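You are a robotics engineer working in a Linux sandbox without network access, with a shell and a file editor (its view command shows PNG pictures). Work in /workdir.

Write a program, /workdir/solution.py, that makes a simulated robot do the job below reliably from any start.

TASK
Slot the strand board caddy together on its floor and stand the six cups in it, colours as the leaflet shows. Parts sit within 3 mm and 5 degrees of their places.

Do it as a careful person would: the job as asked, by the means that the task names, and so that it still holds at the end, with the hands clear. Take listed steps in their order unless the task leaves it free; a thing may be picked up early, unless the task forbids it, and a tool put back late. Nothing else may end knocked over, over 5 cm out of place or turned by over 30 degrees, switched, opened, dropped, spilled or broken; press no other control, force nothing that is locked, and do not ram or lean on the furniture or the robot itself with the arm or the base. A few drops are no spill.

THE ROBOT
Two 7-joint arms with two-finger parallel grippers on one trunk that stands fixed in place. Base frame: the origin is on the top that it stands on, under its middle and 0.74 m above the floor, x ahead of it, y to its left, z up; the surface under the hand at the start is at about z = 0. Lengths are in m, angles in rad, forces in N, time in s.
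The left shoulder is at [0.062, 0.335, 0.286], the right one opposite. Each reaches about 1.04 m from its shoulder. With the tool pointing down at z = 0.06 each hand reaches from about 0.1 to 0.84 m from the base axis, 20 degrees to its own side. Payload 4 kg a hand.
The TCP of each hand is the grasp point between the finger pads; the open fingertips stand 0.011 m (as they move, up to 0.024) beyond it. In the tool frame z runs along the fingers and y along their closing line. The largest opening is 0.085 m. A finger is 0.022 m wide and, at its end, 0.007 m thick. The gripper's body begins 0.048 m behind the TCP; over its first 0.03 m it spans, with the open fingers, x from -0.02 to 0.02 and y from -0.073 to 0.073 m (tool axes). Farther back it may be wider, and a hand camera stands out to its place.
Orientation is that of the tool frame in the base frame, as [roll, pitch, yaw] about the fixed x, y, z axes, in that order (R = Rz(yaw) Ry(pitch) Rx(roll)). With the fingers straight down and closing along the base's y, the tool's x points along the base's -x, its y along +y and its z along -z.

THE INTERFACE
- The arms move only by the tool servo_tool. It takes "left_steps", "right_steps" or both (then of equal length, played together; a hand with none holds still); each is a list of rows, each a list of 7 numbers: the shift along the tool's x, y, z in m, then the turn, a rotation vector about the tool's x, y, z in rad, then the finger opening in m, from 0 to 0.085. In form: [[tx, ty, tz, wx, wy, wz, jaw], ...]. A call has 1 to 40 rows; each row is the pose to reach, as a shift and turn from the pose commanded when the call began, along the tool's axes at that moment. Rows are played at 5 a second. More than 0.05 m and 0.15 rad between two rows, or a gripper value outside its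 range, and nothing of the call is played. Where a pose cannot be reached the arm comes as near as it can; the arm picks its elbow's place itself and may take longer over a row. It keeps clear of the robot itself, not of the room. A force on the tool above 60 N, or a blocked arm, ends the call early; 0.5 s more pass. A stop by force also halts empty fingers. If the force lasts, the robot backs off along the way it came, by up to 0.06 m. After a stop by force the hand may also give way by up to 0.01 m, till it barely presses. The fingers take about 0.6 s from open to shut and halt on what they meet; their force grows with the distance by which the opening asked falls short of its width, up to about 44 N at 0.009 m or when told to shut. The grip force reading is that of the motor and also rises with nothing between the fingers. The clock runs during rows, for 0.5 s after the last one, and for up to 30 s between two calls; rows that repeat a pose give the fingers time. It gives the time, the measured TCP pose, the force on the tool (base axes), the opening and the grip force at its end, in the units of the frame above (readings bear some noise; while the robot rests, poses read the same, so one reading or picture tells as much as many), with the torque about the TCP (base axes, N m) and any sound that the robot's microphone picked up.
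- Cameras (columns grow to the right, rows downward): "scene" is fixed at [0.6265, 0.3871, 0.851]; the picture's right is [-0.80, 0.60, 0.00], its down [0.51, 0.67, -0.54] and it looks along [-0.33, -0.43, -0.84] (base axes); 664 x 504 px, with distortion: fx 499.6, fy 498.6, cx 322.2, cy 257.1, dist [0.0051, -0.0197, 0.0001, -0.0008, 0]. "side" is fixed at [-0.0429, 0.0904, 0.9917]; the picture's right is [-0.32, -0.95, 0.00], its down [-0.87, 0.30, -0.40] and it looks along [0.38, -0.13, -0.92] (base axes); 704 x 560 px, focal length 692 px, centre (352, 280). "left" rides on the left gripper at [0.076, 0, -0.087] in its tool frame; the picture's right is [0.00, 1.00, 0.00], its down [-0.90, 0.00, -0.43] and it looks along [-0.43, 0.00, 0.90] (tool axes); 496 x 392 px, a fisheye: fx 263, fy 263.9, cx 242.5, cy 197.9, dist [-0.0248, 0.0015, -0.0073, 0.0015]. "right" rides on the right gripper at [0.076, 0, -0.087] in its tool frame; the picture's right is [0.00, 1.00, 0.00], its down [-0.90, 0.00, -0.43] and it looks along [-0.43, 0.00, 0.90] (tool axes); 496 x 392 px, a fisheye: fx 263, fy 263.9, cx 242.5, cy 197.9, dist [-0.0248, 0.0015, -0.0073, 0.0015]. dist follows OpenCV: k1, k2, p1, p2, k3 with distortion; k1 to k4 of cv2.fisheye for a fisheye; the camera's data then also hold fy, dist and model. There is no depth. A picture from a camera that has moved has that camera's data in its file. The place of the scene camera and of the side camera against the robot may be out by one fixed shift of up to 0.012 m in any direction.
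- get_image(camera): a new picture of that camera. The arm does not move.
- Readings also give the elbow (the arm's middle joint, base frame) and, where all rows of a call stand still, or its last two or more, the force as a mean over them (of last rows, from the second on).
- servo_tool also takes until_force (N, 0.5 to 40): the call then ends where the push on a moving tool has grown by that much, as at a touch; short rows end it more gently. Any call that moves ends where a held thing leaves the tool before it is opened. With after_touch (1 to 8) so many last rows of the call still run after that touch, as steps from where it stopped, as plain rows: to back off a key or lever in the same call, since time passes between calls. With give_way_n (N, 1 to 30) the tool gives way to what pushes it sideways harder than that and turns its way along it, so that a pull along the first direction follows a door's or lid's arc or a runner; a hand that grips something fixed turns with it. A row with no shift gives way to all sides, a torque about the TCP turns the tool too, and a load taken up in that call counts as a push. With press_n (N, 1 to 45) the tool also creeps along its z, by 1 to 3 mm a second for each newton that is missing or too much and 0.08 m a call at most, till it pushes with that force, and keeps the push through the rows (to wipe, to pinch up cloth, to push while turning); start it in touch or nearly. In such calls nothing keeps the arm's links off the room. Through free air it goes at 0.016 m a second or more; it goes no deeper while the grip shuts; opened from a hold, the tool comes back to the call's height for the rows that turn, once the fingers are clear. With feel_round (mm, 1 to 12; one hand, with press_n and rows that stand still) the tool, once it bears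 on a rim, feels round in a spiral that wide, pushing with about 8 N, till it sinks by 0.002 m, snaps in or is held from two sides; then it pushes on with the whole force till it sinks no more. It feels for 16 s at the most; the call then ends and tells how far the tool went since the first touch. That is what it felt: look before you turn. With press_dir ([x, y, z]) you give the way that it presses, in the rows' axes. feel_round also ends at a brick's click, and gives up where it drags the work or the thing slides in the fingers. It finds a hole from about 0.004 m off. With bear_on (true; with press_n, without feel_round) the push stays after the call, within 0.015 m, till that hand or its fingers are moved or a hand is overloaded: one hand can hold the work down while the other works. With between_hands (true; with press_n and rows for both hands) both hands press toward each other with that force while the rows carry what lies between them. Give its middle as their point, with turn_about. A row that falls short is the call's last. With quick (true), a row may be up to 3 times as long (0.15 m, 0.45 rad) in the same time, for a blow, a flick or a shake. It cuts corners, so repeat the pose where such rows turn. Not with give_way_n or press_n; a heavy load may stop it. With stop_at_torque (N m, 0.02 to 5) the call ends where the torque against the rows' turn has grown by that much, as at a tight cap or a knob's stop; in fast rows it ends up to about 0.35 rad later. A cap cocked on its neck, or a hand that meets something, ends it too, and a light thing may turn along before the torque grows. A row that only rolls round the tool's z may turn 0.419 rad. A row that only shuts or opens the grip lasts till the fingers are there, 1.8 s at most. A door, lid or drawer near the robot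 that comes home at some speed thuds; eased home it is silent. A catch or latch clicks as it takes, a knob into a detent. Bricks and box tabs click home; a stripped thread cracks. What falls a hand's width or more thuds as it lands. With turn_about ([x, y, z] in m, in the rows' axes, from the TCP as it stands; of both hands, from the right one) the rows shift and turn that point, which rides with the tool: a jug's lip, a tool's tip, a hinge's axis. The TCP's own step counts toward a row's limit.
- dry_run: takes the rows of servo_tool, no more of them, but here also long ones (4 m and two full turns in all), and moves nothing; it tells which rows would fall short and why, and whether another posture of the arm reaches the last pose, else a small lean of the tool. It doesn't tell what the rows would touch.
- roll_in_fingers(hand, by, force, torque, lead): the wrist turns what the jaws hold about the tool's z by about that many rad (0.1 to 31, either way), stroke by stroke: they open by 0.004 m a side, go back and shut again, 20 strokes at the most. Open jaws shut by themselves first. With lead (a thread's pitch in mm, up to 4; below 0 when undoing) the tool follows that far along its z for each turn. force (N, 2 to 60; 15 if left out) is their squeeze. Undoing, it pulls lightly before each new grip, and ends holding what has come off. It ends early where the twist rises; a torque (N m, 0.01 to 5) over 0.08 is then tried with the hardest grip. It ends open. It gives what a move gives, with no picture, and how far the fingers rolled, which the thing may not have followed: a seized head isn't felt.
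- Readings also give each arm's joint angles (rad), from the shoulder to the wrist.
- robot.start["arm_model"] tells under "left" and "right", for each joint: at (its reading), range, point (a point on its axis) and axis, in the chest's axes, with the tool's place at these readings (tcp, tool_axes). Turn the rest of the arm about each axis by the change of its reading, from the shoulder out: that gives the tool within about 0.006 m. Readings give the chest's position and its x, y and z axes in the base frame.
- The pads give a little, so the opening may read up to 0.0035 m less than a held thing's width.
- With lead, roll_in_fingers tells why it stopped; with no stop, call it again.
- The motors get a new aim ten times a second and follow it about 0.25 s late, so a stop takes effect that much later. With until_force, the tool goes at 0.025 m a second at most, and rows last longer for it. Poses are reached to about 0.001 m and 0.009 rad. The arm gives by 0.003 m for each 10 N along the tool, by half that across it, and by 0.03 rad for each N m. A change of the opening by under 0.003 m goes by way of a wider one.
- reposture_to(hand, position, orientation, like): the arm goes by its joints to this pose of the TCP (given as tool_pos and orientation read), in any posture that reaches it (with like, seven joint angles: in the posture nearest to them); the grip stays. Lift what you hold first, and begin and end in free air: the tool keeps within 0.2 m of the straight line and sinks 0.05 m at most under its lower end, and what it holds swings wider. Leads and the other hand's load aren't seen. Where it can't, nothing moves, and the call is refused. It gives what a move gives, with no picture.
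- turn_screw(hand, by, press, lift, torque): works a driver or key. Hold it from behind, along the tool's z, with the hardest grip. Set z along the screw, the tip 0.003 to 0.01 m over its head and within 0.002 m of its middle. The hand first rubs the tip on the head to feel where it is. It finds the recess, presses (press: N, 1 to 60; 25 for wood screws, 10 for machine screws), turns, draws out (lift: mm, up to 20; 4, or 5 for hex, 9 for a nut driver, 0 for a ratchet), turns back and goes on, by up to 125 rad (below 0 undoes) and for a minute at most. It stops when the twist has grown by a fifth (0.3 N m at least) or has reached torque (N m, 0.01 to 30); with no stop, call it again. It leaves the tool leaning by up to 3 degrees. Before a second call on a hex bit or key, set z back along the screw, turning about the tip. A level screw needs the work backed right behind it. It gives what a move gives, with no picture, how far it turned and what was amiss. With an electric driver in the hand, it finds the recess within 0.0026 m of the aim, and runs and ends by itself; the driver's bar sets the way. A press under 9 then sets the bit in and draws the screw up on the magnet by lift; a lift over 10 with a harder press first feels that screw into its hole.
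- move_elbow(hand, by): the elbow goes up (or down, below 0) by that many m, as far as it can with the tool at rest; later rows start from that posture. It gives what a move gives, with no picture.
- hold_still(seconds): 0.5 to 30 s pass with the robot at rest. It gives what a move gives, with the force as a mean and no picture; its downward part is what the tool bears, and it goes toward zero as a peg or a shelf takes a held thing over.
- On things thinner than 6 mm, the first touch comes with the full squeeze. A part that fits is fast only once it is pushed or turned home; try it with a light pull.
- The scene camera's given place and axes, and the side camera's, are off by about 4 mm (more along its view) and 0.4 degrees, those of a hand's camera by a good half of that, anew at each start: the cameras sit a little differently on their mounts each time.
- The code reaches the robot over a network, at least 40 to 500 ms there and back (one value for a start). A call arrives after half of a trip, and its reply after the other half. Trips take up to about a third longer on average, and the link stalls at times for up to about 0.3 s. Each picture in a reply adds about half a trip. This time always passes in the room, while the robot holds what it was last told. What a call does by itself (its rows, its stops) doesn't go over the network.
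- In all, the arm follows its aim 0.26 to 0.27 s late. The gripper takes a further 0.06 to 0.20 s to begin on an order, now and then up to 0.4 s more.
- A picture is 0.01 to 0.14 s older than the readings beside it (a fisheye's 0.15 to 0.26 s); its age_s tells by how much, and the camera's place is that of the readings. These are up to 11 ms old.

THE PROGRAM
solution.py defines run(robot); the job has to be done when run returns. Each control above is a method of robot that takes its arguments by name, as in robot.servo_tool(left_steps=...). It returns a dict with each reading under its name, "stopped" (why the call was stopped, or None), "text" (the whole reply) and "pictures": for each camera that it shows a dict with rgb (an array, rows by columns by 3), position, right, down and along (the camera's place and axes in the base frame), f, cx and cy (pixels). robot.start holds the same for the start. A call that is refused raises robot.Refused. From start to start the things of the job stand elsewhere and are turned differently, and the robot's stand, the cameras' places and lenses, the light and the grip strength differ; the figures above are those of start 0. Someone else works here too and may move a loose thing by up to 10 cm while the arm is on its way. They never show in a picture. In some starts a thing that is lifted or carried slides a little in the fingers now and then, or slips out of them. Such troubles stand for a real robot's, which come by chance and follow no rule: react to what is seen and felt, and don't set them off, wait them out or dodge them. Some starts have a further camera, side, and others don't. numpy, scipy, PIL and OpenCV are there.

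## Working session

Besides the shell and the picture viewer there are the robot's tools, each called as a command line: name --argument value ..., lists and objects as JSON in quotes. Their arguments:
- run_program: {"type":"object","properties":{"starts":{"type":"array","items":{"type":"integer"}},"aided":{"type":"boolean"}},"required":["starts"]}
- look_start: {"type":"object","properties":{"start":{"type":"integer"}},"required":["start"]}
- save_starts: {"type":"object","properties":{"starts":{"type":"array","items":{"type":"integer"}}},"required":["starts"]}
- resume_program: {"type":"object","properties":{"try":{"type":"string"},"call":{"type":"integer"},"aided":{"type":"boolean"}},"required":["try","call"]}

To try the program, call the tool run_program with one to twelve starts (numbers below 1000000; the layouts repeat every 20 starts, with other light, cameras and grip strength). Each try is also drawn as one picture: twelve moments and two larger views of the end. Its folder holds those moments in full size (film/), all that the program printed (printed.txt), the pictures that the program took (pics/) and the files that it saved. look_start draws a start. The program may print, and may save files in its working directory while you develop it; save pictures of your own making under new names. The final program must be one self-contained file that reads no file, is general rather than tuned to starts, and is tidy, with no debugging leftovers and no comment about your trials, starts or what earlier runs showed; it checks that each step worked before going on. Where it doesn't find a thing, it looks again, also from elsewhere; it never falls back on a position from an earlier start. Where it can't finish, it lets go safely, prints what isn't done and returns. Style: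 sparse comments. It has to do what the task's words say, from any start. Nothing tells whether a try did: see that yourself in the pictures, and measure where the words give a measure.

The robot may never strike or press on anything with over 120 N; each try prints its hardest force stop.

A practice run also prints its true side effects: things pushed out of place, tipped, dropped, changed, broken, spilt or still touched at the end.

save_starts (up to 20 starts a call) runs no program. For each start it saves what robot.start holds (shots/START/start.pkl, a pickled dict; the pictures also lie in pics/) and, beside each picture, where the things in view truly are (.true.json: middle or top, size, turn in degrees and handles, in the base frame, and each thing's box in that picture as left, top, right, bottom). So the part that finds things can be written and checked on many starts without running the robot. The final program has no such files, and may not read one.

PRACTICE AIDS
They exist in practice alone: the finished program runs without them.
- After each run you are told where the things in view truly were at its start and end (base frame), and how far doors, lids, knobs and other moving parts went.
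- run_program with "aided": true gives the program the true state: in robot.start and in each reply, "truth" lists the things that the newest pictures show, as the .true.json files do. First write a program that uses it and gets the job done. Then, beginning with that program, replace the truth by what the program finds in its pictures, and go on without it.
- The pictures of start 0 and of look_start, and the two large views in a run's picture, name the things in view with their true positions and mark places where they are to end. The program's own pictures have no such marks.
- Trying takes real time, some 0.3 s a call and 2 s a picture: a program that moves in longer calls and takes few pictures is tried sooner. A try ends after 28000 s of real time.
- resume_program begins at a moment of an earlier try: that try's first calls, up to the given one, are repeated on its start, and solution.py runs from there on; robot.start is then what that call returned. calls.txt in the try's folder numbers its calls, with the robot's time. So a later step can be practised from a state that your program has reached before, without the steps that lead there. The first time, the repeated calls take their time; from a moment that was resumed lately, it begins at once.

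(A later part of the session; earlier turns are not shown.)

```bash
cd /workdir && cp -r src bak/src_033 && ls && cat build.sh && wc -l src/*.py && cat strip.py | head -60
```

```text
bak
base.py
build.sh
ck
dev_tail.py
dv.py
fake.py
final.py
fits.py
fs.py
o1.txt
o2.txt
pecks.py
pics
runs
scan.py
shots
show_truth.py
solution.py
src
start0
strip.py
t1.py
t10.py
t11.py
t12.py
t13.py
t14.py
t15.py
t16.py
t17.py
t18.py
t19.py
t2.py
t20.py
t21.py
t22.py
t23.py
t24.py
t25.py
t26.py
t27.py
t28.py
t29.py
t3.py
t30.py
t31.py
t32.py
t33.py
t34.py
t35.py
t36.py
t37.py
t38.py
t39.py
t4.py
t40.py
t41.py
t42.py
t43.py
t44.py
t45.py
t46.py
t47.py
t48.py
t49.py
t5.py
t50.py
t51.py
t52.py
t53.py
t54.py
t55.py
t56.py
t57.py
t58.py
t6.py
t7.py
t8.py
t9.py
tidy1.py
v
vis.py
x1.py
x2.py
x3.py
x4.py
x5.py
x6.py
x7.py
x8.py
#!/bin/bash
cd /workdir; cat src/*.py > solution.py; for f in "$@"; do cat $f >> solution.py; done
   319 src/a_geom.py
   219 src/b_vision.py
    48 src/b_z_grain.py
   213 src/c_find.py
   168 src/c_z_fallen.py
   245 src/d_motion.py
   158 src/e_driver.py
   197 src/f_watch.py
   297 src/g_plan.py
   450 src/h_job.py
  2314 total
"""src/*.py -> final.py without the development logging."""
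import ast, glob, re, builtins, symtable
src=''.join(open(f).read() for f in sorted(glob.glob('/workdir/src/*.py')))
lines=[l for l in src.split('\n') if not (re.match(r'\s*(for .*: )?LOG\(',l) or l.endswith('# LOG'))]
out='\n'.join(lines)
tree=ast.parse(out)
open('/workdir/final.py','w').write(out)
assert 'LOG' not in out and 'JOB' not in out
top=symtable.symtable(out,'f','exec'); glob_names={s.get_name() for s in top.get_symbols() if s.is_assigned() or s.is_imported() or s.is_namespace()}
def walk(t):
    for s in t.get_symbols():
        n=s.get_name()
        if s.is_referenced() and s.is_global() and n not in glob_names and not hasattr(builtins,n): print('UNDEFINED',n,t.get_name())
    for c in t.get_children(): walk(c)
walk(top)
for f in ast.walk(tree):
    if isinstance(f,ast.FunctionDef):
        stores={n.id for n in ast.walk(f) if isinstance(n,ast.Name) and isinstance(n.ctx,ast.Store)}|{a.arg for a in f.args.args}
        loads={n.id for n in ast.walk(f) if isinstance(n,ast.Name) and isinstance(n.ctx,ast.Load)}
        for n in stores-loads-{'_','self'}: print('unused local',n,'in',f.name)
loads=[n.id for n in ast.walk(tree) if isinstance(n,ast.Name) and isinstance(n.ctx,ast.Load)]+[n.attr for n in ast.walk(tree) if isinstance(n,ast.Attribute) and isinstance(n.ctx,ast.Load)]
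defs=glob_names|{f.name for f in ast.walk(tree) if isinstance(f,ast.FunctionDef)}|{n.attr for n in ast.walk(tree) if isinstance(n,ast.Attribute) and isinstance(n.ctx,ast.Store)}
print('unused',sorted(n for n in defs if n not in loads and not n.startswith('__')))
print(len(lines),'lines; longer than 130:',sum(len(l)>130 for l in lines),'longest',max(map(len,lines)))
```

```bash
cd /workdir && python strip.py && sed -n 1,620p final.py
```

```text
unused ['run']
2279 lines; longer than 130: 0 longest 124
"""Slot the strand board caddy together and stand the six cups in it."""
import contextlib
import itertools

import cv2
import numpy as np
from scipy.spatial import ConvexHull
from scipy.spatial.transform import Rotation

# The kit, in metres.
PITCH, THICK, WALL = 0.063, 0.009, 0.044
FLOOR_TOP, RACK_TOP, RACK_FOOT, RACK_PITCH = 0.012, 0.022, 0.006, 0.036
TAB, CUP_HALF, CUP_TOP, CUP_TAPER = 0.011, 0.0253, 0.062, 0.905
RACK_ORDER = ('side', 'cross', 'cross', 'side', 'cross', 'cross', 'handle')
COLOURS = ('red', 'yellow', 'blue')


class Trouble(Exception):
    """A step did not work out."""


class Lost(Trouble):
    """What a hand held has left it, somewhere near these spots."""

    def __init__(self, arm, spots):
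        super().__init__(f'the {arm.held} slipped out of the {arm.name} hand')
        self.arm, self.spots = arm, spots


# ---------------------------------------------------------------- frames

def frame(p=(0, 0, 0), turn=(0, 0, 0)):
    T = np.eye(4)
    T[:3, :3] = Rotation.from_rotvec(turn).as_matrix()
    T[:3, 3] = p
    return T


def flat(x, y, yaw, z=0.0):
    return frame((x, y, z), (0, 0, yaw))


def shift(x=0.0, y=0.0, z=0.0):
    return frame((x, y, z))


def inv(T):
    out = np.eye(4)
    out[:3, :3] = T[:3, :3].T
    out[:3, 3] = -T[:3, :3].T @ T[:3, 3]
    return out


def apply(T, points):
    return np.asarray(points) @ T[:3, :3].T + T[:3, 3]


def lattice(*marks):
    return np.stack(np.meshgrid(*marks), axis=-1)


def twist(T):
    return np.r_[T[:3, 3], Rotation.from_matrix(T[:3, :3]).as_rotvec()]


def apart(A, B):
    d = twist(inv(A) @ B)
    return np.linalg.norm(d[:3]), np.linalg.norm(d[3:])


def heading(T):
    return np.arctan2(T[1, 0], T[0, 0])


def wrap(angle):
    return (angle + np.pi) % (2 * np.pi) - np.pi


def unit(v):
    return v / (np.linalg.norm(v, axis=-1, keepdims=True) + 1e-12)


DOWN = frame(turn=(np.pi, 0, 0))


def pointing_down(p, yaw, pitch=0.0):
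    return flat(p[0], p[1], yaw, p[2]) @ DOWN @ frame(turn=(0, pitch, 0))


# ---------------------------------------------------------------- shapes

def box(x0, x1, y0, y1, z0, z1):
    return np.array(list(itertools.product((x0, x1), (y0, y1), (z0, z1))), float)


def prism(outline, half):
    return np.array([(x, y, z) for x, z in outline for y in (-half, half)], float)


def half_spaces(solids):
    out = []
    for corners in solids:
        planes = np.unique(ConvexHull(corners).equations.round(7), axis=0)
        out.append(planes[np.arange(8) % len(planes)])
    return np.array(out)


def rim_points(solids, step):
    """Points along the edges of convex solids, and across their faces."""
    out = []
    for corners in solids:
        hull = ConvexHull(corners)
        pairs = {tuple(sorted(p)) for s in hull.simplices for p in itertools.combinations(s, 2)}
        for i, j in pairs:
            n = int(np.linalg.norm(corners[i] - corners[j]) / step) + 2
            out.append(np.linspace(corners[i], corners[j], n))
    points = np.vstack(out)
    return points[np.unique((points / (0.5 * step)).round(), axis=0, return_index=True)[1]]


def rounded(corners):
    """Outline through (x, z, radius) corners."""
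    out = []
    for i, (x, z, r) in enumerate(corners):
        c = np.array([x, z])
        a = c + r * unit(np.array(corners[i - 1][:2]) - c)
        b = c + r * unit(np.array(corners[(i + 1) % len(corners)][:2]) - c)
        out += [(1 - t) ** 2 * a + 2 * t * (1 - t) * c + t * t * b for t in (0, .33, .67, 1)] if r else [c]
    return np.array(out)


def mirrored(half):
    return half + [(-x, z, r) for x, z, r in half[::-1]]


def ring_edges(lower, upper, hole=False):
    """Edges (start, end, normal, normal) of the solid between two like outlines."""
    axis = unit(np.mean(upper - lower, axis=0))
    step = np.roll(lower, -1, axis=0) - lower
    turn = np.sign(np.cross(lower, step).sum(axis=0) @ axis) * (-1 if hole else 1)
    sides = turn * unit(np.cross(step, upper - lower))
    edges = []
    for i in range(len(lower)):
        j = (i + 1) % len(lower)
        if np.linalg.norm(step[i]) > 0.004:
            edges += [(lower[i], lower[j], -axis, sides[i]), (upper[i], upper[j], axis, sides[i])]
        if turn * np.cross(step[i - 1], step[i]) @ axis > 0:
            edges.append((lower[i], upper[i], sides[i - 1], sides[i]))
    return edges


def level_ring(outline, z0, z1, hole=False, taper=1.0):
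    return ring_edges(np.array([(x * taper, y * taper, z0) for x, y in outline]),
                      np.array([(x, y, z1) for x, y in outline]), hole)


def rectangle(x, y, hx, hy, r=0.0):
    return rounded([(x - hx, y - hy, r), (x + hx, y - hy, r), (x + hx, y + hy, r), (x - hx, y + hy, r)])


class Shape:
    def __init__(self, solids, edges=(), step=0.003):
        self.corners = np.vstack(solids)
        self.middle = (self.corners.min(axis=0) + self.corners.max(axis=0)) / 2
        self.planes = half_spaces(solids)
        self.skin = rim_points(solids, 0.008) if edges else None
        samples = []
        for a, b, n1, n2 in edges:
            length = np.linalg.norm(b - a)
            spare = min(0.0015, 0.2 * length) / length
            for t in np.linspace(spare, 1 - spare, max(4, int(length / step))):
                samples.append((a + t * (b - a), unit(b - a), n1, n2))
        self.samples = np.array(samples)


def board_shape(half_outline, blocks, hole=None):
    """Blocks are convex outlines that fill the board's half; those off the middle are mirrored."""
    edges = []
    for outline, inner in ((rounded(mirrored(half_outline)), False), (hole, True)):
        if outline is not None:
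            faces = prism(outline, THICK / 2)
            edges += ring_edges(faces[0::2], faces[1::2], inner)
    blocks = blocks + [[(-x, z) for x, z in b] for b in blocks if min(x for x, _ in b) > 0]
    return Shape([prism(b, THICK / 2) for b in blocks], edges)


def notch(x, mouth, foot, way):
    return [(x - way * 0.005, mouth, 0.0025), (x - way * 0.005, foot, 0),
            (x + way * 0.005, foot, 0), (x + way * 0.005, mouth, 0.0025)]


def block(x0, x1, root, end, cut0=0.0, cut1=0.0):
    way = np.sign(end - root)
    return [(x0, root), (x0, end - way * cut0), (x0 + cut0, end), (x1 - cut1, end), (x1, end - way * cut1), (x1, root)]


def kit_shapes():
    mid, near, far, c = WALL / 2, PITCH / 2, 1.5 * PITCH, 0.002
    side = board_shape(
        [(0.048, 0, 0), (0.048, -TAB, c), (0.078, -TAB, c), (0.078, 0, 0), (0.113, 0, 0), (0.113, WALL, 0.005)]
        + notch(far, WALL, mid, -1) + notch(near, WALL, mid, -1),
        [block(-0.113, 0.113, 0, mid), block(0.048, 0.078, 0, -TAB), block(-0.0265, 0.0265, mid, WALL, c, c),
         block(0.0365, 0.0895, mid, WALL, c, c), block(0.0995, 0.113, mid, WALL, c, 0.004)])
    cross = board_shape(
        notch(PITCH, 0, mid, 1) + [(0.0815, 0, 0), (0.0815, WALL, 0.005), (0.005, WALL, 0.0025), (0.005, mid, 0)],
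        [block(0.005, 0.0815, mid, WALL, c, 0.004), block(-0.058, 0.058, mid, 0), block(0.068, 0.0815, mid, 0)])
    handle = board_shape(
        notch(near, 0, mid, 1) + notch(far, 0, mid, 1)
        + [(0.113, 0, 0), (0.113, WALL, 0.005), (0.088, WALL, 0.005), (0.0576, 0.12, 0.009)],
        [block(-0.113, 0.113, mid, WALL, 0.004, 0.004), block(-0.0265, 0.0265, mid, 0), block(0.0365, 0.0895, mid, 0),
         block(0.0995, 0.113, mid, 0), [(-0.0875, WALL), (0.0875, WALL), (0.0755, 0.074), (-0.0755, 0.074)],
         [(0.041, 0.074), (0.0755, 0.074), (0.065, 0.1), (0.041, 0.1)],
         [(-0.065, 0.1), (0.065, 0.1), (0.06, 0.113), (0.05, 0.12), (-0.05, 0.12), (-0.06, 0.113)]],
        rectangle(0, 0.087, 0.0415, 0.0128, 0.0115))
    edges = level_ring(rectangle(0, 0, 0.117, 0.085), -FLOOR_TOP, 0)
    for x, y in itertools.product((-PITCH, PITCH), repeat=2):
        edges += [e for e in level_ring(rectangle(x, y, 0.0153, 0.0047), -FLOOR_TOP, 0, True) if e[2][2] > 0.9]
    floor = Shape([box(-0.117, 0.117, *y, -FLOOR_TOP, 0) for y in ((-0.085, -0.0677), (-0.0583, 0.0583), (0.0677, 0.085))]
                  + [box(*x, -0.07, 0.07, -FLOOR_TOP, 0) for x in ((-0.117, -0.0783), (-0.0477, 0.0477), (0.0783, 0.117))],
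                  edges)
    rack = Shape([box(-0.122, 0.122, -0.126, 0.126, 0, RACK_TOP)], level_ring(rectangle(0, 0, 0.122, 0.126), 0, RACK_TOP))
    h = CUP_HALF
    solid = box(-h, h, -h, h, 0, CUP_TOP)
    solid[::2, :2] *= CUP_TAPER
    cup = Shape([solid], level_ring(rectangle(0, 0, h, h, 0.003), 0, CUP_TOP, taper=CUP_TAPER), 0.002)
    leaflet = Shape([np.array([(x, y, z) for x in (-0.21, 0.21) for y, z in ((0, 0), (0.193, 0.265), (0.193, 0))])])
    foot = Shape([box(-0.11, 0.071, -0.027, 0.027, 0.083, 0.11), box(-0.048, 0.048, -0.046, 0.046, 0, 0.083)])
    return dict(side=side, cross=cross, handle=handle, floor=floor, rack=rack, cup=cup, leaflet=leaflet, foot=foot)


SHAPES = kit_shapes()


class Body:
    """A thing of the kit. With a parent, its pose is given in the parent's frame. One that is astray may lie anyhow."""

    def __init__(self, kind, pose, parent=None, colour='wood', shape=None):
        self.kind, self.shape, self.colour = kind, shape or SHAPES[kind], colour
        self.local, self.parent, self.astray = pose, parent, False

    @property
    def pose(self):
        return self.local if self.parent is None else self.parent.pose @ self.local

    @property
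    def middle(self):
        return apply(self.pose, self.shape.middle)

    def put(self, pose, parent=None):
        self.parent = parent
        self.local = pose if parent is None else inv(parent.pose) @ pose

    @property
    def turns(self):
        """The turns about its upright after which it looks the same."""
        return np.arange(0, 6, np.pi / 2 if self.kind == 'cup' else np.pi)

    def off(self, pose):
        """Distance and angle from a pose."""
        middle = shift(*self.shape.middle)
        return np.min([apart(pose @ flat(0, 0, turn) @ middle, self.pose @ middle) for turn in self.turns], axis=0)

    def __str__(self):
        return name_of(self.kind, self.colour)


def name_of(kind, colour):
    return f'{colour} cup' if kind == 'cup' else kind + ' board' * (kind in RACK_ORDER)


def placed_planes(planes, T):
    normals = planes[..., :3] @ T[:3, :3].T
    return np.concatenate([normals, (planes[..., 3] - normals @ T[:3, 3])[..., None]], axis=-1)


def gaps(planes, points):
    """How far the points lie outside these solids; below 0 inside."""
    return (np.einsum('skc,nc->nsk', planes[..., :3], points) + planes[..., 3]).max(axis=2).min(axis=1)


def rack_slot(index, kind):
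    return shift(0, (index - 3) * RACK_PITCH, RACK_FOOT + TAB * (kind == 'side'))


# ---------------------------------------------------------------- gripper

def tip_reach(jaw):
    return np.interp(jaw, (0, 0.02, 0.054, 0.085), (0.0245, 0.024, 0.0195, 0.011))


def gripper_solids(jaw):
    h, tip = jaw / 2, tip_reach(jaw)
    wide, rear = np.interp(jaw, (0, 0.02, 0.054, 0.085), (0.063, 0.065, 0.067, 0.066)), -0.066 - 0.2 * jaw
    solids = [box(-0.02, 0.02, -0.042, 0.042, -0.097, -0.048), box(-0.038, 0.038, -0.038, 0.038, -0.145, -0.097),
              box(-0.058, -0.03, -0.024, 0.024, -0.118, -0.077), box(0.038, 0.094, -0.016, 0.016, -0.115, -0.073),
              box(0.03, 0.092, -0.046, 0.046, -0.168, -0.138)]
    for s in (-1, 1):
        knuckle = [(h + 0.002, tip - 0.037), (h + 0.015, tip - 0.037), (h + 0.03, tip - 0.045),
                   (wide, rear), (0.04, -0.09), (0.012, -0.06)]
        solids += [box(-0.011, 0.011, s * h, s * (h + 0.007), tip - 0.038, tip),
                   box(-0.011, 0.011, s * (h + 0.007), s * (h + 0.0135), tip - 0.038, tip - 0.007),
                   np.array([(x, s * y, z) for y, z in knuckle for x in (-0.0195, 0.0195)])]
    return solids


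def hand_body(pose, jaw):
    return Body('hand', pose, colour='robot', shape=Shape(gripper_solids(jaw)))


_GRIPPERS = {}


def gripper(jaw):
    """Half spaces and skin points of the gripper in the tool frame."""
    key = round(jaw / 0.002)
    if key not in _GRIPPERS:
        solids = gripper_solids(key * 0.002)
        _GRIPPERS[key] = half_spaces(solids), np.vstack([rim_points(solids[:5], 0.014), rim_points(solids[5:], 0.008)])
    return _GRIPPERS[key]


# ---------------------------------------------------------------- pictures

PLANAR = np.array([0.03, 0.03, 0, 0, 0, 0.3])
ROUGH = (0.012, 0.006, 0.003, 0.0012, 0.0008)
FINE = (0.004, 0.002, 0.0012, 0.0008)
MOUNT_PLAY = np.array([0.003, 0.003, 0.003, 0.005, 0.005, 0.005])
CONTRAST = {'lit': (1, 0, 0), 'rack': (-0.5, -1.5, 2), 'wood': (2.2, -1.7, -0.5), 'red': (1, -1, 0),
            'yellow': (0.6, 0.4, -1.1), 'blue': (-1, -0.3, 1.2)}


class Mount:
    """How a camera really sits against its given place."""

    def __init__(self):
        self.local, self.tint = np.eye(4), None


def camera_pose(picture):
    axes = np.array([picture[k] for k in ('right', 'down', 'along')], float).T
    return frame(picture['position'], Rotation.from_matrix(axes).as_rotvec())


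class View:
    def __init__(self, picture, mount, hand=None, jaw=0.085, links=()):
        self.mount, self.hand, self.jaw, self.links = mount, hand, jaw, links
        self.rgb = np.ascontiguousarray(picture['rgb'][..., :3]).astype(np.float32)
        self.given = camera_pose(picture)
        self.focal = np.array([picture['f'], picture.get('fy', picture['f'])], float)
        self.centre = np.array([picture['cx'], picture['cy']], float)
        self.dist = np.r_[picture.get('dist', []), np.zeros(5)]
        self.fisheye = picture.get('model') == 'fisheye'
        self.size = np.array(self.rgb.shape[1::-1])
        self.labels = None

    @property
    def pose(self):
        return self.given @ self.mount.local

    def lens(self, p):
        x, y, z, k = p[..., 0], p[..., 1], p[..., 2], self.dist
        if self.fisheye:
            r = np.hypot(x, y) + 1e-12
            t = np.minimum(np.arctan2(r, z), 1.45)
            s = t * t
            gain = t * (1 + s * (k[0] + s * (k[1] + s * (k[2] + s * k[3])))) / r
            u, v = x * gain, y * gain
        else:
            u, v = x / np.maximum(z, 1e-3), y / np.maximum(z, 1e-3)
            s = np.minimum(u * u + v * v, 1.0)
            gain = 1 + s * (k[0] + s * (k[1] + s * k[4]))
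            u, v = (u * gain + 2 * k[2] * u * v + k[3] * (s + 2 * u * u),
                    v * gain + 2 * k[3] * u * v + k[2] * (s + 2 * v * v))
        return np.stack([u, v], axis=-1) * self.focal + self.centre

    def project(self, points):
        return self.lens(apply(inv(self.pose), points))

    def inside(self, uv, margin=3):
        ok = np.all((uv > margin) & (uv < self.size - 1 - margin), axis=-1)
        return ok & (np.linalg.norm(uv - self.centre, axis=-1) < 1.0 * self.focal[0] - margin) if self.fisheye else ok

    def sample(self, image, uv):
        grid = np.clip(uv.reshape(len(uv), -1, 2), -9, 9999).astype(np.float32)
        out = cv2.remap(image, grid[..., 0], grid[..., 1], cv2.INTER_LINEAR)
        return out.reshape(uv.shape[:-1] + image.shape[2:])

    def own_hand(self):
        if self.hand is None:
            return np.zeros((0, 8, 4))
        planes = np.delete(gripper(self.jaw)[0], 3, axis=0)
        return placed_planes(planes - [0, 0, 0, 0.0015], self.hand)


def first_hits(eye, points, planes):
    """For rays from the eye (0) through the points (1): where each first meets a solid, which, and on what face."""
    if not len(planes) or not len(points):
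        return np.full(len(points), np.inf), np.zeros(len(points), int), np.zeros((len(points), 3))
    rate = ((points - eye) @ planes[..., :3].reshape(-1, 3).T).reshape(len(points), -1, 8)
    rate[np.abs(rate) < 1e-12] = 1e-12
    t = -(planes[..., :3] @ eye + planes[..., 3]) / rate
    entries = np.where(rate < 0, t, -np.inf)
    enter, leave = entries.max(axis=2), np.where(rate > 0, t, np.inf).min(axis=2)
    enter = np.where((enter < leave) & (enter > 0), enter, np.inf)
    which, rows = enter.argmin(axis=1), np.arange(len(points))
    return enter[rows, which], which, planes[which, entries[rows, which].argmax(axis=1), :3]


def visible_edges(view, body, scene):
    """Edge samples of a body that the view should show: place, tangent, outward way, and which contrast."""
    T, eye = body.pose, view.pose[:3, 3]
    local = body.shape.samples
    point = apply(T, local[:, 0])
    n1, n2 = local[:, 2] @ T[:3, :3].T, local[:, 3] @ T[:3, :3].T
    sight = unit(eye - point)
    f1, f2 = (n1 * sight).sum(axis=1), (n2 * sight).sum(axis=1)
    crease = (f1 > 0) & (f2 > 0)
    first = np.where(crease, n1[:, 2] > n2[:, 2], f1 > 0)[:, None]
    seen, other = np.where(first, n1, n2), np.where(first, n2, n1)
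    lit = (seen[:, 2] > 0.8) & (body.colour == 'wood')
    keep = np.where(crease, lit & (other[:, 2] < 0.5), (f1 > 0) | (f2 > 0)) & view.inside(view.project(point), 5)
    local, point, seen, other, lit, crease, sight = (a[keep] for a in (local, point, seen, other, lit, crease, sight))
    tangent = local[:, 1] @ T[:3, :3].T
    out = unit(np.cross(tangent, sight))
    along_face = other - seen * (other * seen).sum(axis=1, keepdims=True)
    out *= np.where((out * along_face).sum(axis=1) > 0, 1, -1)[:, None]
    bodies = [body] + [b for b in scene if b is not body]
    planes = np.concatenate([placed_planes(b.shape.planes, b.pose) for b in bodies] + [view.own_hand()])
    colour = np.concatenate([[b.colour] * len(b.shape.planes) for b in bodies] + [['hand'] * len(view.own_hand())])
    span = np.linalg.norm(eye - point, axis=1)
    pixel = (span / view.focal[0])[:, None]
    front = 1 - 0.005 / span
    keep = first_hits(eye, point + 0.1 * pixel * out, planes)[0] > front
    t, which, face = first_hits(eye, point + np.maximum(2.5 * pixel, 0.0012) * out, planes)
    alike = np.isfinite(t) & (colour[which] == body.colour)
    keep &= ((t > front) | (crease & alike)) & (~alike | (lit & (face[:, 2] < 0.5)))
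    if body.colour == 'wood':
        keep &= ~(np.isfinite(t) & np.isin(colour[which], ('red', 'yellow', 'paper')))
    weights = np.where(lit[:, None], CONTRAST['lit'], CONTRAST[body.colour])
    return local[keep, 0], tangent[keep], out[keep], weights[keep]


def measure_edges(view, body, scene, reach):
    """Look across each expected edge for the real one, up to reach metres away."""
    local, tangent, out, weights = visible_edges(view, body, scene)
    if not len(local):
        return None
    point = apply(body.pose, local)
    uv = view.project(point)
    along = unit(view.project(point + 1e-4 * tangent) - uv)
    across = along[:, ::-1] * [1, -1]
    outward = ((view.project(point + 1e-4 * out) - uv) * across).sum(axis=1) / 1e-4
    across *= np.sign(outward)[:, None]
    span = np.clip(np.abs(outward) * reach, 2.0, 30.0)
    steps = np.arange(-int(span.max()) - 2, int(span.max()) + 2.1, 0.5)
    line = uv[:, None] + steps[:, None] * across[:, None]
    profile = sum(view.sample(view.rgb, line + k * along[:, None]) for k in (-1, 0, 1)) / 3
    telling = profile[np.arange(len(uv)), :, weights.argmax(axis=1)]
    clipped = np.where(np.abs(steps) < span[:, None] + 1, telling, 255).min(axis=1) > 236
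    profile = np.einsum('nsc,nc->ns', profile, weights)
    drop = (profile[:, :-4] + profile[:, 1:-3] - profile[:, 3:-1] - profile[:, 4:]) / 2
    steps = steps[2:-2]
    drop *= view.inside(line[:, 2:-2])
    peak = (drop[:, 1:-1] >= drop[:, :-2]) & (drop[:, 1:-1] > drop[:, 2:])
    ratio = np.abs(steps[1:-1]) / span[:, None]
    score = np.where(peak & (ratio <= 1), drop[:, 1:-1] * (1 - 0.5 * ratio ** 2), 0)
    rows, best = np.arange(len(uv)), score.argmax(axis=1) + 1
    a, b, c = drop[rows, best - 1], drop[rows, best], drop[rows, best + 1]
    offset = steps[best] + 0.25 * np.clip((a - c) / np.minimum(a - 2 * b + c, -1e-6), -1, 1)
    weight = np.clip((score.max(axis=1) - 5) / 25, 0, 1)
    keep = ~clipped | (weight > 0.15)
    return [a[keep] for a in (local, uv + offset[:, None] * across, across, weight, span)] if keep.any() else None


def lineage(body):
    return [] if body is None else [body] + lineage(getattr(body, 'parent', None))


class Fit:
    """Moves things and camera mounts (free: thing -> play per axis) till their edges lie on those in the views."""

    def __init__(self, views, bodies, scene, free, reaches=(0.006, 0.003, 0.0012, 0.0008)):
        self.free = {thing: np.asarray(play, float) for thing, play in free.items()}
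        self.origin = {thing: thing.local for thing in free}
        self.spread = {thing: play.copy() for thing, play in self.free.items()}
        self.found = []
        for reach in reaches:
            found = [(v, b, measure_edges(v, b, scene, reach)) for v in views for b in bodies]
            self.found = [f for f in found if f[2] is not None]
            for softness in (0.6, 0.35, 0.2, 0.2):
                self.step(softness)

    def residual(self, view, body, edges):
        local, target, across = edges[:3]
        p = apply(inv(view.pose) @ body.pose, local)
        return p, ((view.lens(p) - target) * across).sum(axis=1)

    def step(self, softness):
        things = list(self.free)
        play = np.concatenate([self.free[t] for t in things] + [[0.5]])
        moved = np.concatenate([twist(inv(self.origin[t]) @ t.local) for t in things] + [[0]])
        use = play > 0
        stiff = 1 / np.where(use, play, 1) ** 2
        H, g = np.diag(stiff), stiff * moved
        for view, body, edges in self.found:
            p, r = self.residual(view, body, edges)
            uv = view.lens(p)
            slope = np.stack([((view.lens(p + 1e-5 * e) - uv) * edges[2]).sum(axis=1) / 1e-5 for e in np.eye(3)], axis=1)
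            J = np.zeros((len(r), len(play)))
            J[:, -1] = 1
            for i, thing in enumerate(things):
                if thing is view.mount:
                    J[:, 6 * i:6 * i + 6] = -np.c_[slope, np.cross(p, slope)]
                elif thing in lineage(body):
                    back = inv(thing.pose) @ view.pose
                    way = slope @ back[:3, :3].T
                    J[:, 6 * i:6 * i + 6] = np.c_[way, np.cross(apply(back, p), way)]
            w = edges[3] / (1 + (r / np.maximum(softness * edges[4], 0.5)) ** 2) ** 2 / 0.7 ** 2
            H += (J.T * w) @ J
            g += (J.T * w) @ r
        cover = np.linalg.inv(H[np.ix_(use, use)])
        change, spread = np.zeros(len(play)), np.zeros(len(play))
        change[use], spread[use] = -cover @ g[use], np.sqrt(np.diag(cover))
        for i, thing in enumerate(things):
            thing.local = thing.local @ frame(change[6 * i:6 * i + 3], change[6 * i + 3:6 * i + 6])
            self.spread[thing] = spread[6 * i:6 * i + 6]

    def agreement(self, body=None, view=None):
        """Share of the expected edge samples that lie on an edge in the picture, and how many do."""
        hits = [(np.abs(self.residual(v, b, e)[1]) < 1.0) & (e[3] > 0.15) for v, b, e in self.found
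                if body in (None, b) and view in (None, v)]
        hits = np.concatenate(hits) if hits else np.zeros(1, bool)
        return hits.mean(), int(hits.sum())

    def undo(self):
        for thing, local in self.origin.items():
            thing.local = local


class Grain:
    """The marks along a held board's top edge; how they shift in the hand's picture tells how it has slid."""

    def __init__(self, view, body):
        self.first, self.eye = body.local, (inv(view.hand) @ view.pose)[:3, 3]
        self.angles = np.arange(-1.12, 0.33, 1 / view.focal[1])
        rays = np.c_[np.sin(self.angles), 0 * self.angles, np.cos(self.angles)]
        eye = self.eye * (1, 0, 1) + (0, body.local[1, 3], 0)
        span = first_hits(eye, eye + rays, placed_planes(body.shape.planes, body.local))[0]
        on_board = np.isfinite(span)
        points = eye + np.interp(self.angles, self.angles[on_board], span[on_board])[:, None] * rays
        self.pixels = view.project(apply(view.hand, points[:, None] + np.outer(np.linspace(-0.003, 0.003, 9), (0, 1, 0))))
        level = view.sample(view.rgb, self.pixels).mean(axis=(1, 2))
        past_palm = np.cumsum(level > 0.7 * np.median(level)) > 1
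        self.used = np.flatnonzero(np.convolve(on_board & (past_palm | (self.angles > -0.96)), np.ones(7), 'same') > 6.5)
        self.points, self.marks = points[self.used], self.read(view)[self.used]

    def read(self, view):
        level = np.log(view.sample(view.rgb, self.pixels).mean(axis=2) + 12)
        slope = np.gradient(cv2.GaussianBlur(level, (0, 0), 0.9), axis=0)
        slope -= cv2.GaussianBlur(slope, (0, 0), 5)
        return slope / np.sqrt(cv2.GaussianBlur(slope ** 2, (0, 0), 7) + 0.004 ** 2)

    def matches(self, table, slides):
        """How well the marks match after each of these slides: along x, along z and about y."""
        x, _, z = self.points.T
        dx, dz, pitch = slides.T[..., None]
        cos, sin = np.cos(pitch), np.sin(pitch)
        angle = np.arctan2(cos * x + sin * z + dx - self.eye[0], cos * z - sin * x + dz - self.eye[2])
        at = np.clip((angle - self.angles[0]) / (self.angles[1] - self.angles[0]) + 1, 0, len(self.angles) + 1)
        rows, low = np.arange(len(x)), at.astype(int)
        return (table[rows, low] * (low + 1 - at) + table[rows, low + 1] * (at - low)).sum(axis=1)

    def slid(self, view, last):
        """The board's pose in the hand now, and how well its marks match."""
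        now = self.read(view)
        table = np.pad(self.marks @ now.T, ((0, 0), (1, 2))) / (np.linalg.norm(self.marks) * np.linalg.norm(now[self.used]))
        before = twist(last @ inv(self.first))[[0, 2, 4]]
        best = before + (0, 0.012, 0)
        for steps, counts in (((0.0006, 0.0008, 0.014), (16, 27, 10)), ((0.0002, 0.0003, 0.004), (5, 6, 6)),
                              ((0.00007, 0.0001, 0.0013), (4, 5, 4))):
            grid = lattice(*(s * np.arange(-n, n + 1) for s, n in zip(steps, counts))).reshape(-1, 3) + best
            match = np.concatenate([self.matches(table, grid[i:i + 100]) for i in range(0, len(grid), 100)])
            pick = np.argmax(match - 0.03 * np.sqrt(np.abs(grid - before) / (0.002, 0.005, 0.006)).sum(axis=1))
            best = grid[pick]
        return frame((best[0], 0, best[1]), (0, best[2], 0)) @ self.first, match[pick]


# ---------------------------------------------------------------- finding things

LABELS = ('unseen', 'table', 'rack', 'wood', 'white', 'red', 'yellow', 'blue', 'other')
CELL = 0.004


def robot_mask(view):
    mask = np.zeros(view.rgb.shape[:2], np.uint8)
    back = inv(view.pose)
    for a, b, radius in view.links:
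        for p in apply(back, np.linspace(a, b, 16)):
            span = np.linalg.norm(p)
            if span > radius + 0.02 and p[2] > 0.3 * span:
                stretch = 1.1 if view.fisheye else (span / p[2]) ** 1.5
                size = view.focal[0] * stretch * np.tan(np.arcsin((radius + 0.01) / span))
                cv2.circle(mask, np.int32(view.lens(p)).tolist(), int(size), 1, -1)
    if view.hand is not None:
        solids = gripper_solids(view.jaw)
        for corners in solids[:2] + solids[5:]:
            p = apply(back @ view.hand, np.vstack([corners, (corners + np.roll(corners, 1, axis=0)) / 2]))
            cv2.fillConvexPoly(mask, cv2.convexHull(np.int32(view.lens(p))), 1)
    pixels = lattice(*map(np.arange, view.size))
    return (cv2.dilate(mask, np.ones((9, 9))) > 0) | ~view.inside(pixels, 1)


def tints(view):
    """The smoothed picture, its red and blue against its green, and where it shows nothing of the room."""
    smooth = cv2.GaussianBlur(view.rgb, (0, 0), 0.8)
    level = np.log(smooth + 8)
    return smooth, level[..., ::2] - level[..., 1:2], robot_mask(view) | (smooth.max(axis=2) < 14)


def table_tint(views):
```

```bash
cd /workdir && cat dev_tail.py; cat x6.py; cat t34.py
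```

```text
# ---- dev only
import pickle as _pk, time as _time
np.set_printoptions(suppress=True, linewidth=200)
def mm(T): t=twist(T); return np.round(np.r_[t[:3]*1000,t[3:]*1000],1)
_n=[0]
def dump(name,obj): _pk.dump(obj,open(name+'.pkl','wb'))
def pack(v): return dict(pic=v.data,hand=v.hand,jaw=v.jaw,mount=v.mount.local,tint=v.mount.tint,links=v.links)
def _draw(view,fit,scale=2):
    im=cv2.resize(view.rgb,None,fx=scale,fy=scale,interpolation=cv2.INTER_CUBIC).clip(0,255).astype(np.uint8)
    for v,b,e in (fit.found if fit else []):
        if v is not view: continue
        p,r=fit.residual(v,b,e)
        for q,rr,w in zip(v.lens(p),r,e[3]): cv2.circle(im,tuple(np.int32(((q+0.5)*scale-0.5)*16).tolist()),14,(0,255,0) if abs(rr)<1 and w>0.15 else (255,0,255),-1,cv2.LINE_AA,4)
    return im[...,::-1]
JOB=[None]
def _state():
    j=JOB[0]
    return [(b.kind,b.colour,b.pose) for b in j.things]
def LOG(what,*a):
    j=JOB[0]; t=j.reply['t']
    if what in('look','calibrate'):
        arm,views,fit=a; views=views if isinstance(views,list) else [views]
        for v in views:
            _n[0]+=1
            cv2.imwrite('fit%03d.jpg'%_n[0],_draw(v,fit),[1,88])
            d=pack(v); d['things']=_state(); dump('view%03d'%_n[0],d)
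        print('%.0f %s#%d'%(t,what,_n[0]),end='')
        for th in fit.free:
            print('',str(th) if isinstance(th,Body) else 'mount',mm(inv(fit.origin[th])@th.local),'sd',np.round(fit.spread[th]*1000,2),'ag %.2f %d'%fit.agreement(th if isinstance(th,Body) else None))
    elif what=='say': print('%.0f'%t,*a)
    else:
        arm,goal,stopped=a
        R=arm.pose[:3,:3]
        print('%.0f %s'%(t,what),'err',mm(inv(goal)@arm.pose),'aim',mm(inv(goal)@arm.aim)[:3],'F',np.round(R.T@arm.force,1),'M',np.round(R.T@arm.moment,2),'op %.1f'%(arm.opening*1000),(stopped or '')[:60])
def from_truth(job,number):
    import json,glob
    seen={}
    for f in glob.glob('/workdir/shots/%d/pics/*.true.json'%(number%20)):
        for t in json.load(open(f))['things']: seen[(t['name'],tuple(t['centre']))]=t
    T=list(seen.values())
    def P(t,z=0): return flat(*t['centre'][:2],np.radians(t['yaw']),z)
    job.floor=Body('floor',P([t for t in T if t['name']=='caddy floor'][0],FLOOR_TOP))
    h=[t for t in T if t['name']=='handle board'][0]
    job.rack=Body('rack',P(h)@shift(0,-3*RACK_PITCH,0),colour='rack')
    job.boards=[Body(k,rack_slot(i,k),job.rack) for i,k in enumerate(RACK_ORDER)]
    job.cups=[Body('cup',P(t),colour=t['name'].split()[0]) for t in T if t['name'].endswith('parts cup')]
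    job.things+=[job.floor,job.rack]+job.boards+job.cups
    for t in T:
        if t['name']=='caddy leaflet': job.things.append(Body('leaflet',P(t)@shift(0,-0.0965,0),colour='paper'))
def which_start(robot):
    import json,glob
    for s in range(20):
        d=_pk.load(open('/workdir/shots/%d/start.pkl'%s,'rb'))
        if np.abs(np.array(d['left_tool_pos'])-robot.start['left_tool_pos']).max()<0.002: return s
def checkpoint(name):
    j=JOB[0]; r=j.robot; j.robot=None; rp=j.reply; j.reply={'t':rp['t']}
    _pk.dump(_freeze(j),open('/workdir/ck/%s.pkl'%name,'wb')); j.robot=r; j.reply=rp
    print('CHECKPOINT',name,'t',rp['t'])
class _Pick(_pk.Pickler):
    def persistent_id(self,o):
        if isinstance(o,Shape): return ('shape',[k for k,v in SHAPES.items() if v is o][0])
        if isinstance(o,type) and o.__name__ in globals() and globals()[o.__name__] is o and o.__module__==Body.__module__: return ('class',o.__name__)
class _Unpick(_pk.Unpickler):
    def persistent_load(self,p): return SHAPES[p[1]] if p[0]=='shape' else globals()[p[1]]
def _freeze(j):
    import io; f=io.BytesIO(); _Pick(f).dump(j); return f.getvalue()
def restore(name,robot):
    import io; j=_Unpick(io.BytesIO(_pk.load(open('/workdir/ck/%s.pkl'%name,'rb')))).load(); j.robot=robot; JOB[0]=j
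    if robot is not None and 'left_tool_pos' in robot.start: j.note(robot.start)
    return j
_LOG0=LOG
def _LOG1(what,*a):
    if what=='trouble':
        import traceback; j=JOB[0]
        print('%.0f TROUBLE'%j.reply['t'],a[0],j.reply['stopped'])
        if not isinstance(a[0],Trouble): print(traceback.format_exc()[-1500:])
        try:
            checkpoint('t%s'%which_start(j.robot))
            for n in list(j.fixed)+[a.name for a in j.arms if a is j.active]: _LOG1('keep',j.view(n),'end')
        except Exception: print(traceback.format_exc()[-500:])
    elif what=='keep':
        v,label=a; _n[0]+=1
        d=pack(v); d['things']=_state(); d['label']=label; dump('view%03d'%_n[0],d); cv2.imwrite('fit%03d.jpg'%_n[0],_draw(v,None),[1,88])
        print('   keep#%d'%_n[0],label)
    elif what=='joints':
        arm,q=a
        if np.abs(q-arm.joints).max()>0.15: print('   joints differ',np.round(arm.joints,2),'expected',np.round(q,2))
    elif what=='survey':
        views,f=a; dump('survey',[pack(v) for v in views]); print('survey',len(views),f.missing,f.pattern,f.table.round(2),len(f.leaflets))
    elif what=='stopped':
        arm,s,o=a
        if s and not ('until_force' in o and 'changed' in s): print('%.0f STOP'%JOB[0].reply['t'],s[:260],'op %.1f'%(arm.opening*1000),mm(arm.pose)[:3])
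    elif what=='held':
        b,was,m=a; d=mm(b.local@inv(was))[[0,2,4]]
        if np.abs(d*[1,1,0.1]).max()>0.8 or m<0.4: print('   SLID',d,'match %.2f'%m)
    else: _LOG0(what,*a)
def LOG(what,*a):
    import contextlib
    with open('log.txt','a') as f, contextlib.redirect_stdout(f): _LOG1(what,*a)
def revive(robot,path,number):
    """Job from a saved view of an earlier try (for resume_program)."""
    import types
    st=_pk.load(open('/workdir/shots/%d/start.pkl'%number,'rb')); d=_pk.load(open(path,'rb'))
    j=Job(types.SimpleNamespace(start=st)); j.robot=robot; JOB[0]=j; j.note(robot.start)
    for a in j.arms: a.aim=a.pose; a.mount.local=d['mount']; a.mount.fitted=True
    j.things=[Body(k,T,colour=c) for k,c,T in d['things']]
    j.floor,j.rack=j.things[1:3]; j.boards=j.things[3:10]
    for b in j.boards:
        near=np.linalg.norm(b.pose[:2,3]-j.floor.pose[:2,3])<0.11
        b.put(b.pose,j.floor if near else j.rack)
    return j
_run=run
def run(robot):
    import resource
    _run(robot); LOG('say','MEM',resource.getrusage(resource.RUSAGE_SELF).ru_maxrss//1024,resource.getrlimit(resource.RLIMIT_AS))

def install_drops(job,rng):
    """dev only: open the jaws somewhere on the way"""
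    job.drop=False
    glide=Job.glide
    def dropping(self,arm,poses):
        poses=list(poses)
        if not (self.drop and arm.held and len(poses)>3): return glide(self,arm,poses)
        self.drop=False
        k=int(rng.integers(0,len(poses)))
        if arm.held.kind=='cup' and rng.random()<0.75:
            poses=poses[:k+1]; glide(self,arm,poses)
            for lean in rng.permutation([0.8,-0.8]):
                goal=raised(arm.aim,0.03)@frame(turn=(0,lean,0))
                if self.travel(arm,goal): break
            poses=[arm.aim]; k=1
        poses+=poses[-1:]*7
        part=poses[:k+6]
        for a in range(0,len(part),40):
            rows=[[*map(float,twist(inv(arm.aim)@T)),float(min(0.085,arm.grip.width+0.01) if k-1<=a+i<=k+2 else 0)] for i,T in enumerate(part[a:a+40])]
            st=self.note(self.robot.servo_tool(**{arm.name+'_steps':rows})); arm.aim=arm.pose if st else part[a:a+40][-1]
            if st: break
        LOG('say','NOTE dropped',str(arm.held),k,len(poses)-7,mm(poses[k])[:3],'now',mm(arm.pose)[:3],(st or '')[:50])
        self.note(self.robot.servo_tool(**{arm.name+'_steps':[[0.0]*7]*4}))
        self.check_holds(arm,part)
    Job.glide=dropping

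_run=run
def run(robot):
    n=which_start(robot); seed=int(abs(robot.start['left_force'][0])*10+robot.start['pictures']['scene']['rgb'].sum())%100000
    rng=np.random.default_rng(seed)
    stages={int(rng.integers(0,8)),*map(int,rng.choice([1,2,3,4,5,6],2,replace=False)+100)}; count={'b':0,'c':100}; seen=set()
    put=Job.put
    def counted(self,move):
        if not hasattr(self,'drop'): install_drops(self,rng)
        key='c' if move.body.kind=='cup' else 'b'
        if (move.body,move.body.kind=='handle' and move.place.parent is self.floor) not in seen:
            seen.add((move.body,move.body.kind=='handle' and move.place.parent is self.floor))
            self.drop=count[key]+(key=='c') in stages; count[key]+=1
        put(self,move)
    Job.put=counted
    _run(robot)
# offline: retrieval plans for the drops of run 015
exec(open('fake.py').read().split('class Fit:')[0])
import pickle
exec('def loadview'+open('dv.py').read().split('def loadview')[1].split('def rv')[0])
def LOG(*a): pass
for f in sorted(g for a in sys.argv[2:] for g in glob.glob('runs/%s*/drop*.pkl'%a)):
    d=_pk.load(open(f,'rb')); s=int(f.split('start')[1].split('/')[0])
    if (d['kind']=='cup')!=(sys.argv[1]=='cup'): continue
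    vs=[loadview(f.rsplit('/',1)[0]+'/view%03d.pkl'%i) for i in d['views']]
    job=Job(Fake(_pk.load(open(f'shots/{s%20}/start.pkl','rb')))); JOB[0]=job
    job.things=B=[Body(k,T,colour=c) for k,c,T in vs[0].things]; job.floor,job.rack=B[1:3]
    job.found=fo=Findings.__new__(Findings); fo.table,fo.corner,fo.elbow_room=_pk.load(open('ck/found%d.pkl'%(s%20),'rb')); job.walls=d['walls']
    for b in B[3:]:
        if b.kind in RACK_ORDER: b.put(b.pose,job.floor if np.linalg.norm(b.pose[:2,3]-job.floor.pose[:2,3])<0.11 else job.rack)
    body=Body(d['kind'],np.eye(4),colour=d['colour']); body.astray=True
    if not os.path.exists(f+'.pose'):
        (find_cup if d['kind']=='cup' else find_board)(body,[vs[i:i+2] for i in range(0,len(vs)-1,2)],B,d['spot']*(1,1,0)+(0,0,0.03)); _pk.dump(body.local,open(f+'.pose','wb'))
    body.local=_pk.load(open(f+'.pose','rb')); B.append(body); fl=job.floor
    if body.kind=='cup': body.local=max((body.pose @ flat(0, 0, turn) for turn in body.turns), key=lambda T: T[2, 1])
    P={'side':[Place(fl,shift(0,y,0),TAB) for y in (-PITCH,PITCH)],'cross':[Place(fl,flat(x*PITCH,0,np.pi/2),WALL,WALL/2) for x in (-1.5,-.5,.5,1.5)],'handle':[Place(fl,np.eye(4),WALL,WALL/2)],'cup':[Place(fl,shift(-PITCH,PITCH/2,0),WALL,aside=0.005)]}[body.kind]
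    P=[p for p in P if all(apart(b.pose,p.pose(0))[0]>0.01 for b in B if b is not body)]
    if body.kind=='handle' and s==4: P=job.stations(body)[:1]
    t=time.time()
    try: r=' + '.join('%s w%.0f at %s lean %.2f/%.2f -> %s'%(m.arm.name,m.grip.width*1000,np.round(apply(m.grip.pose,(0,0,0.015))*1000),np.arccos(-m.poses()[1][2,2]),np.arccos(-m.poses()[3][2,2]),m.place.parent or mm(m.place.local)[:3]) for m in job.plan_retrieval(body,P))
    except Trouble as e: r=e
    print(f[9:-4],body.kind,'table',len(job.table_places(body)),r,'%.0fs'%(time.time()-t),flush=True)
```

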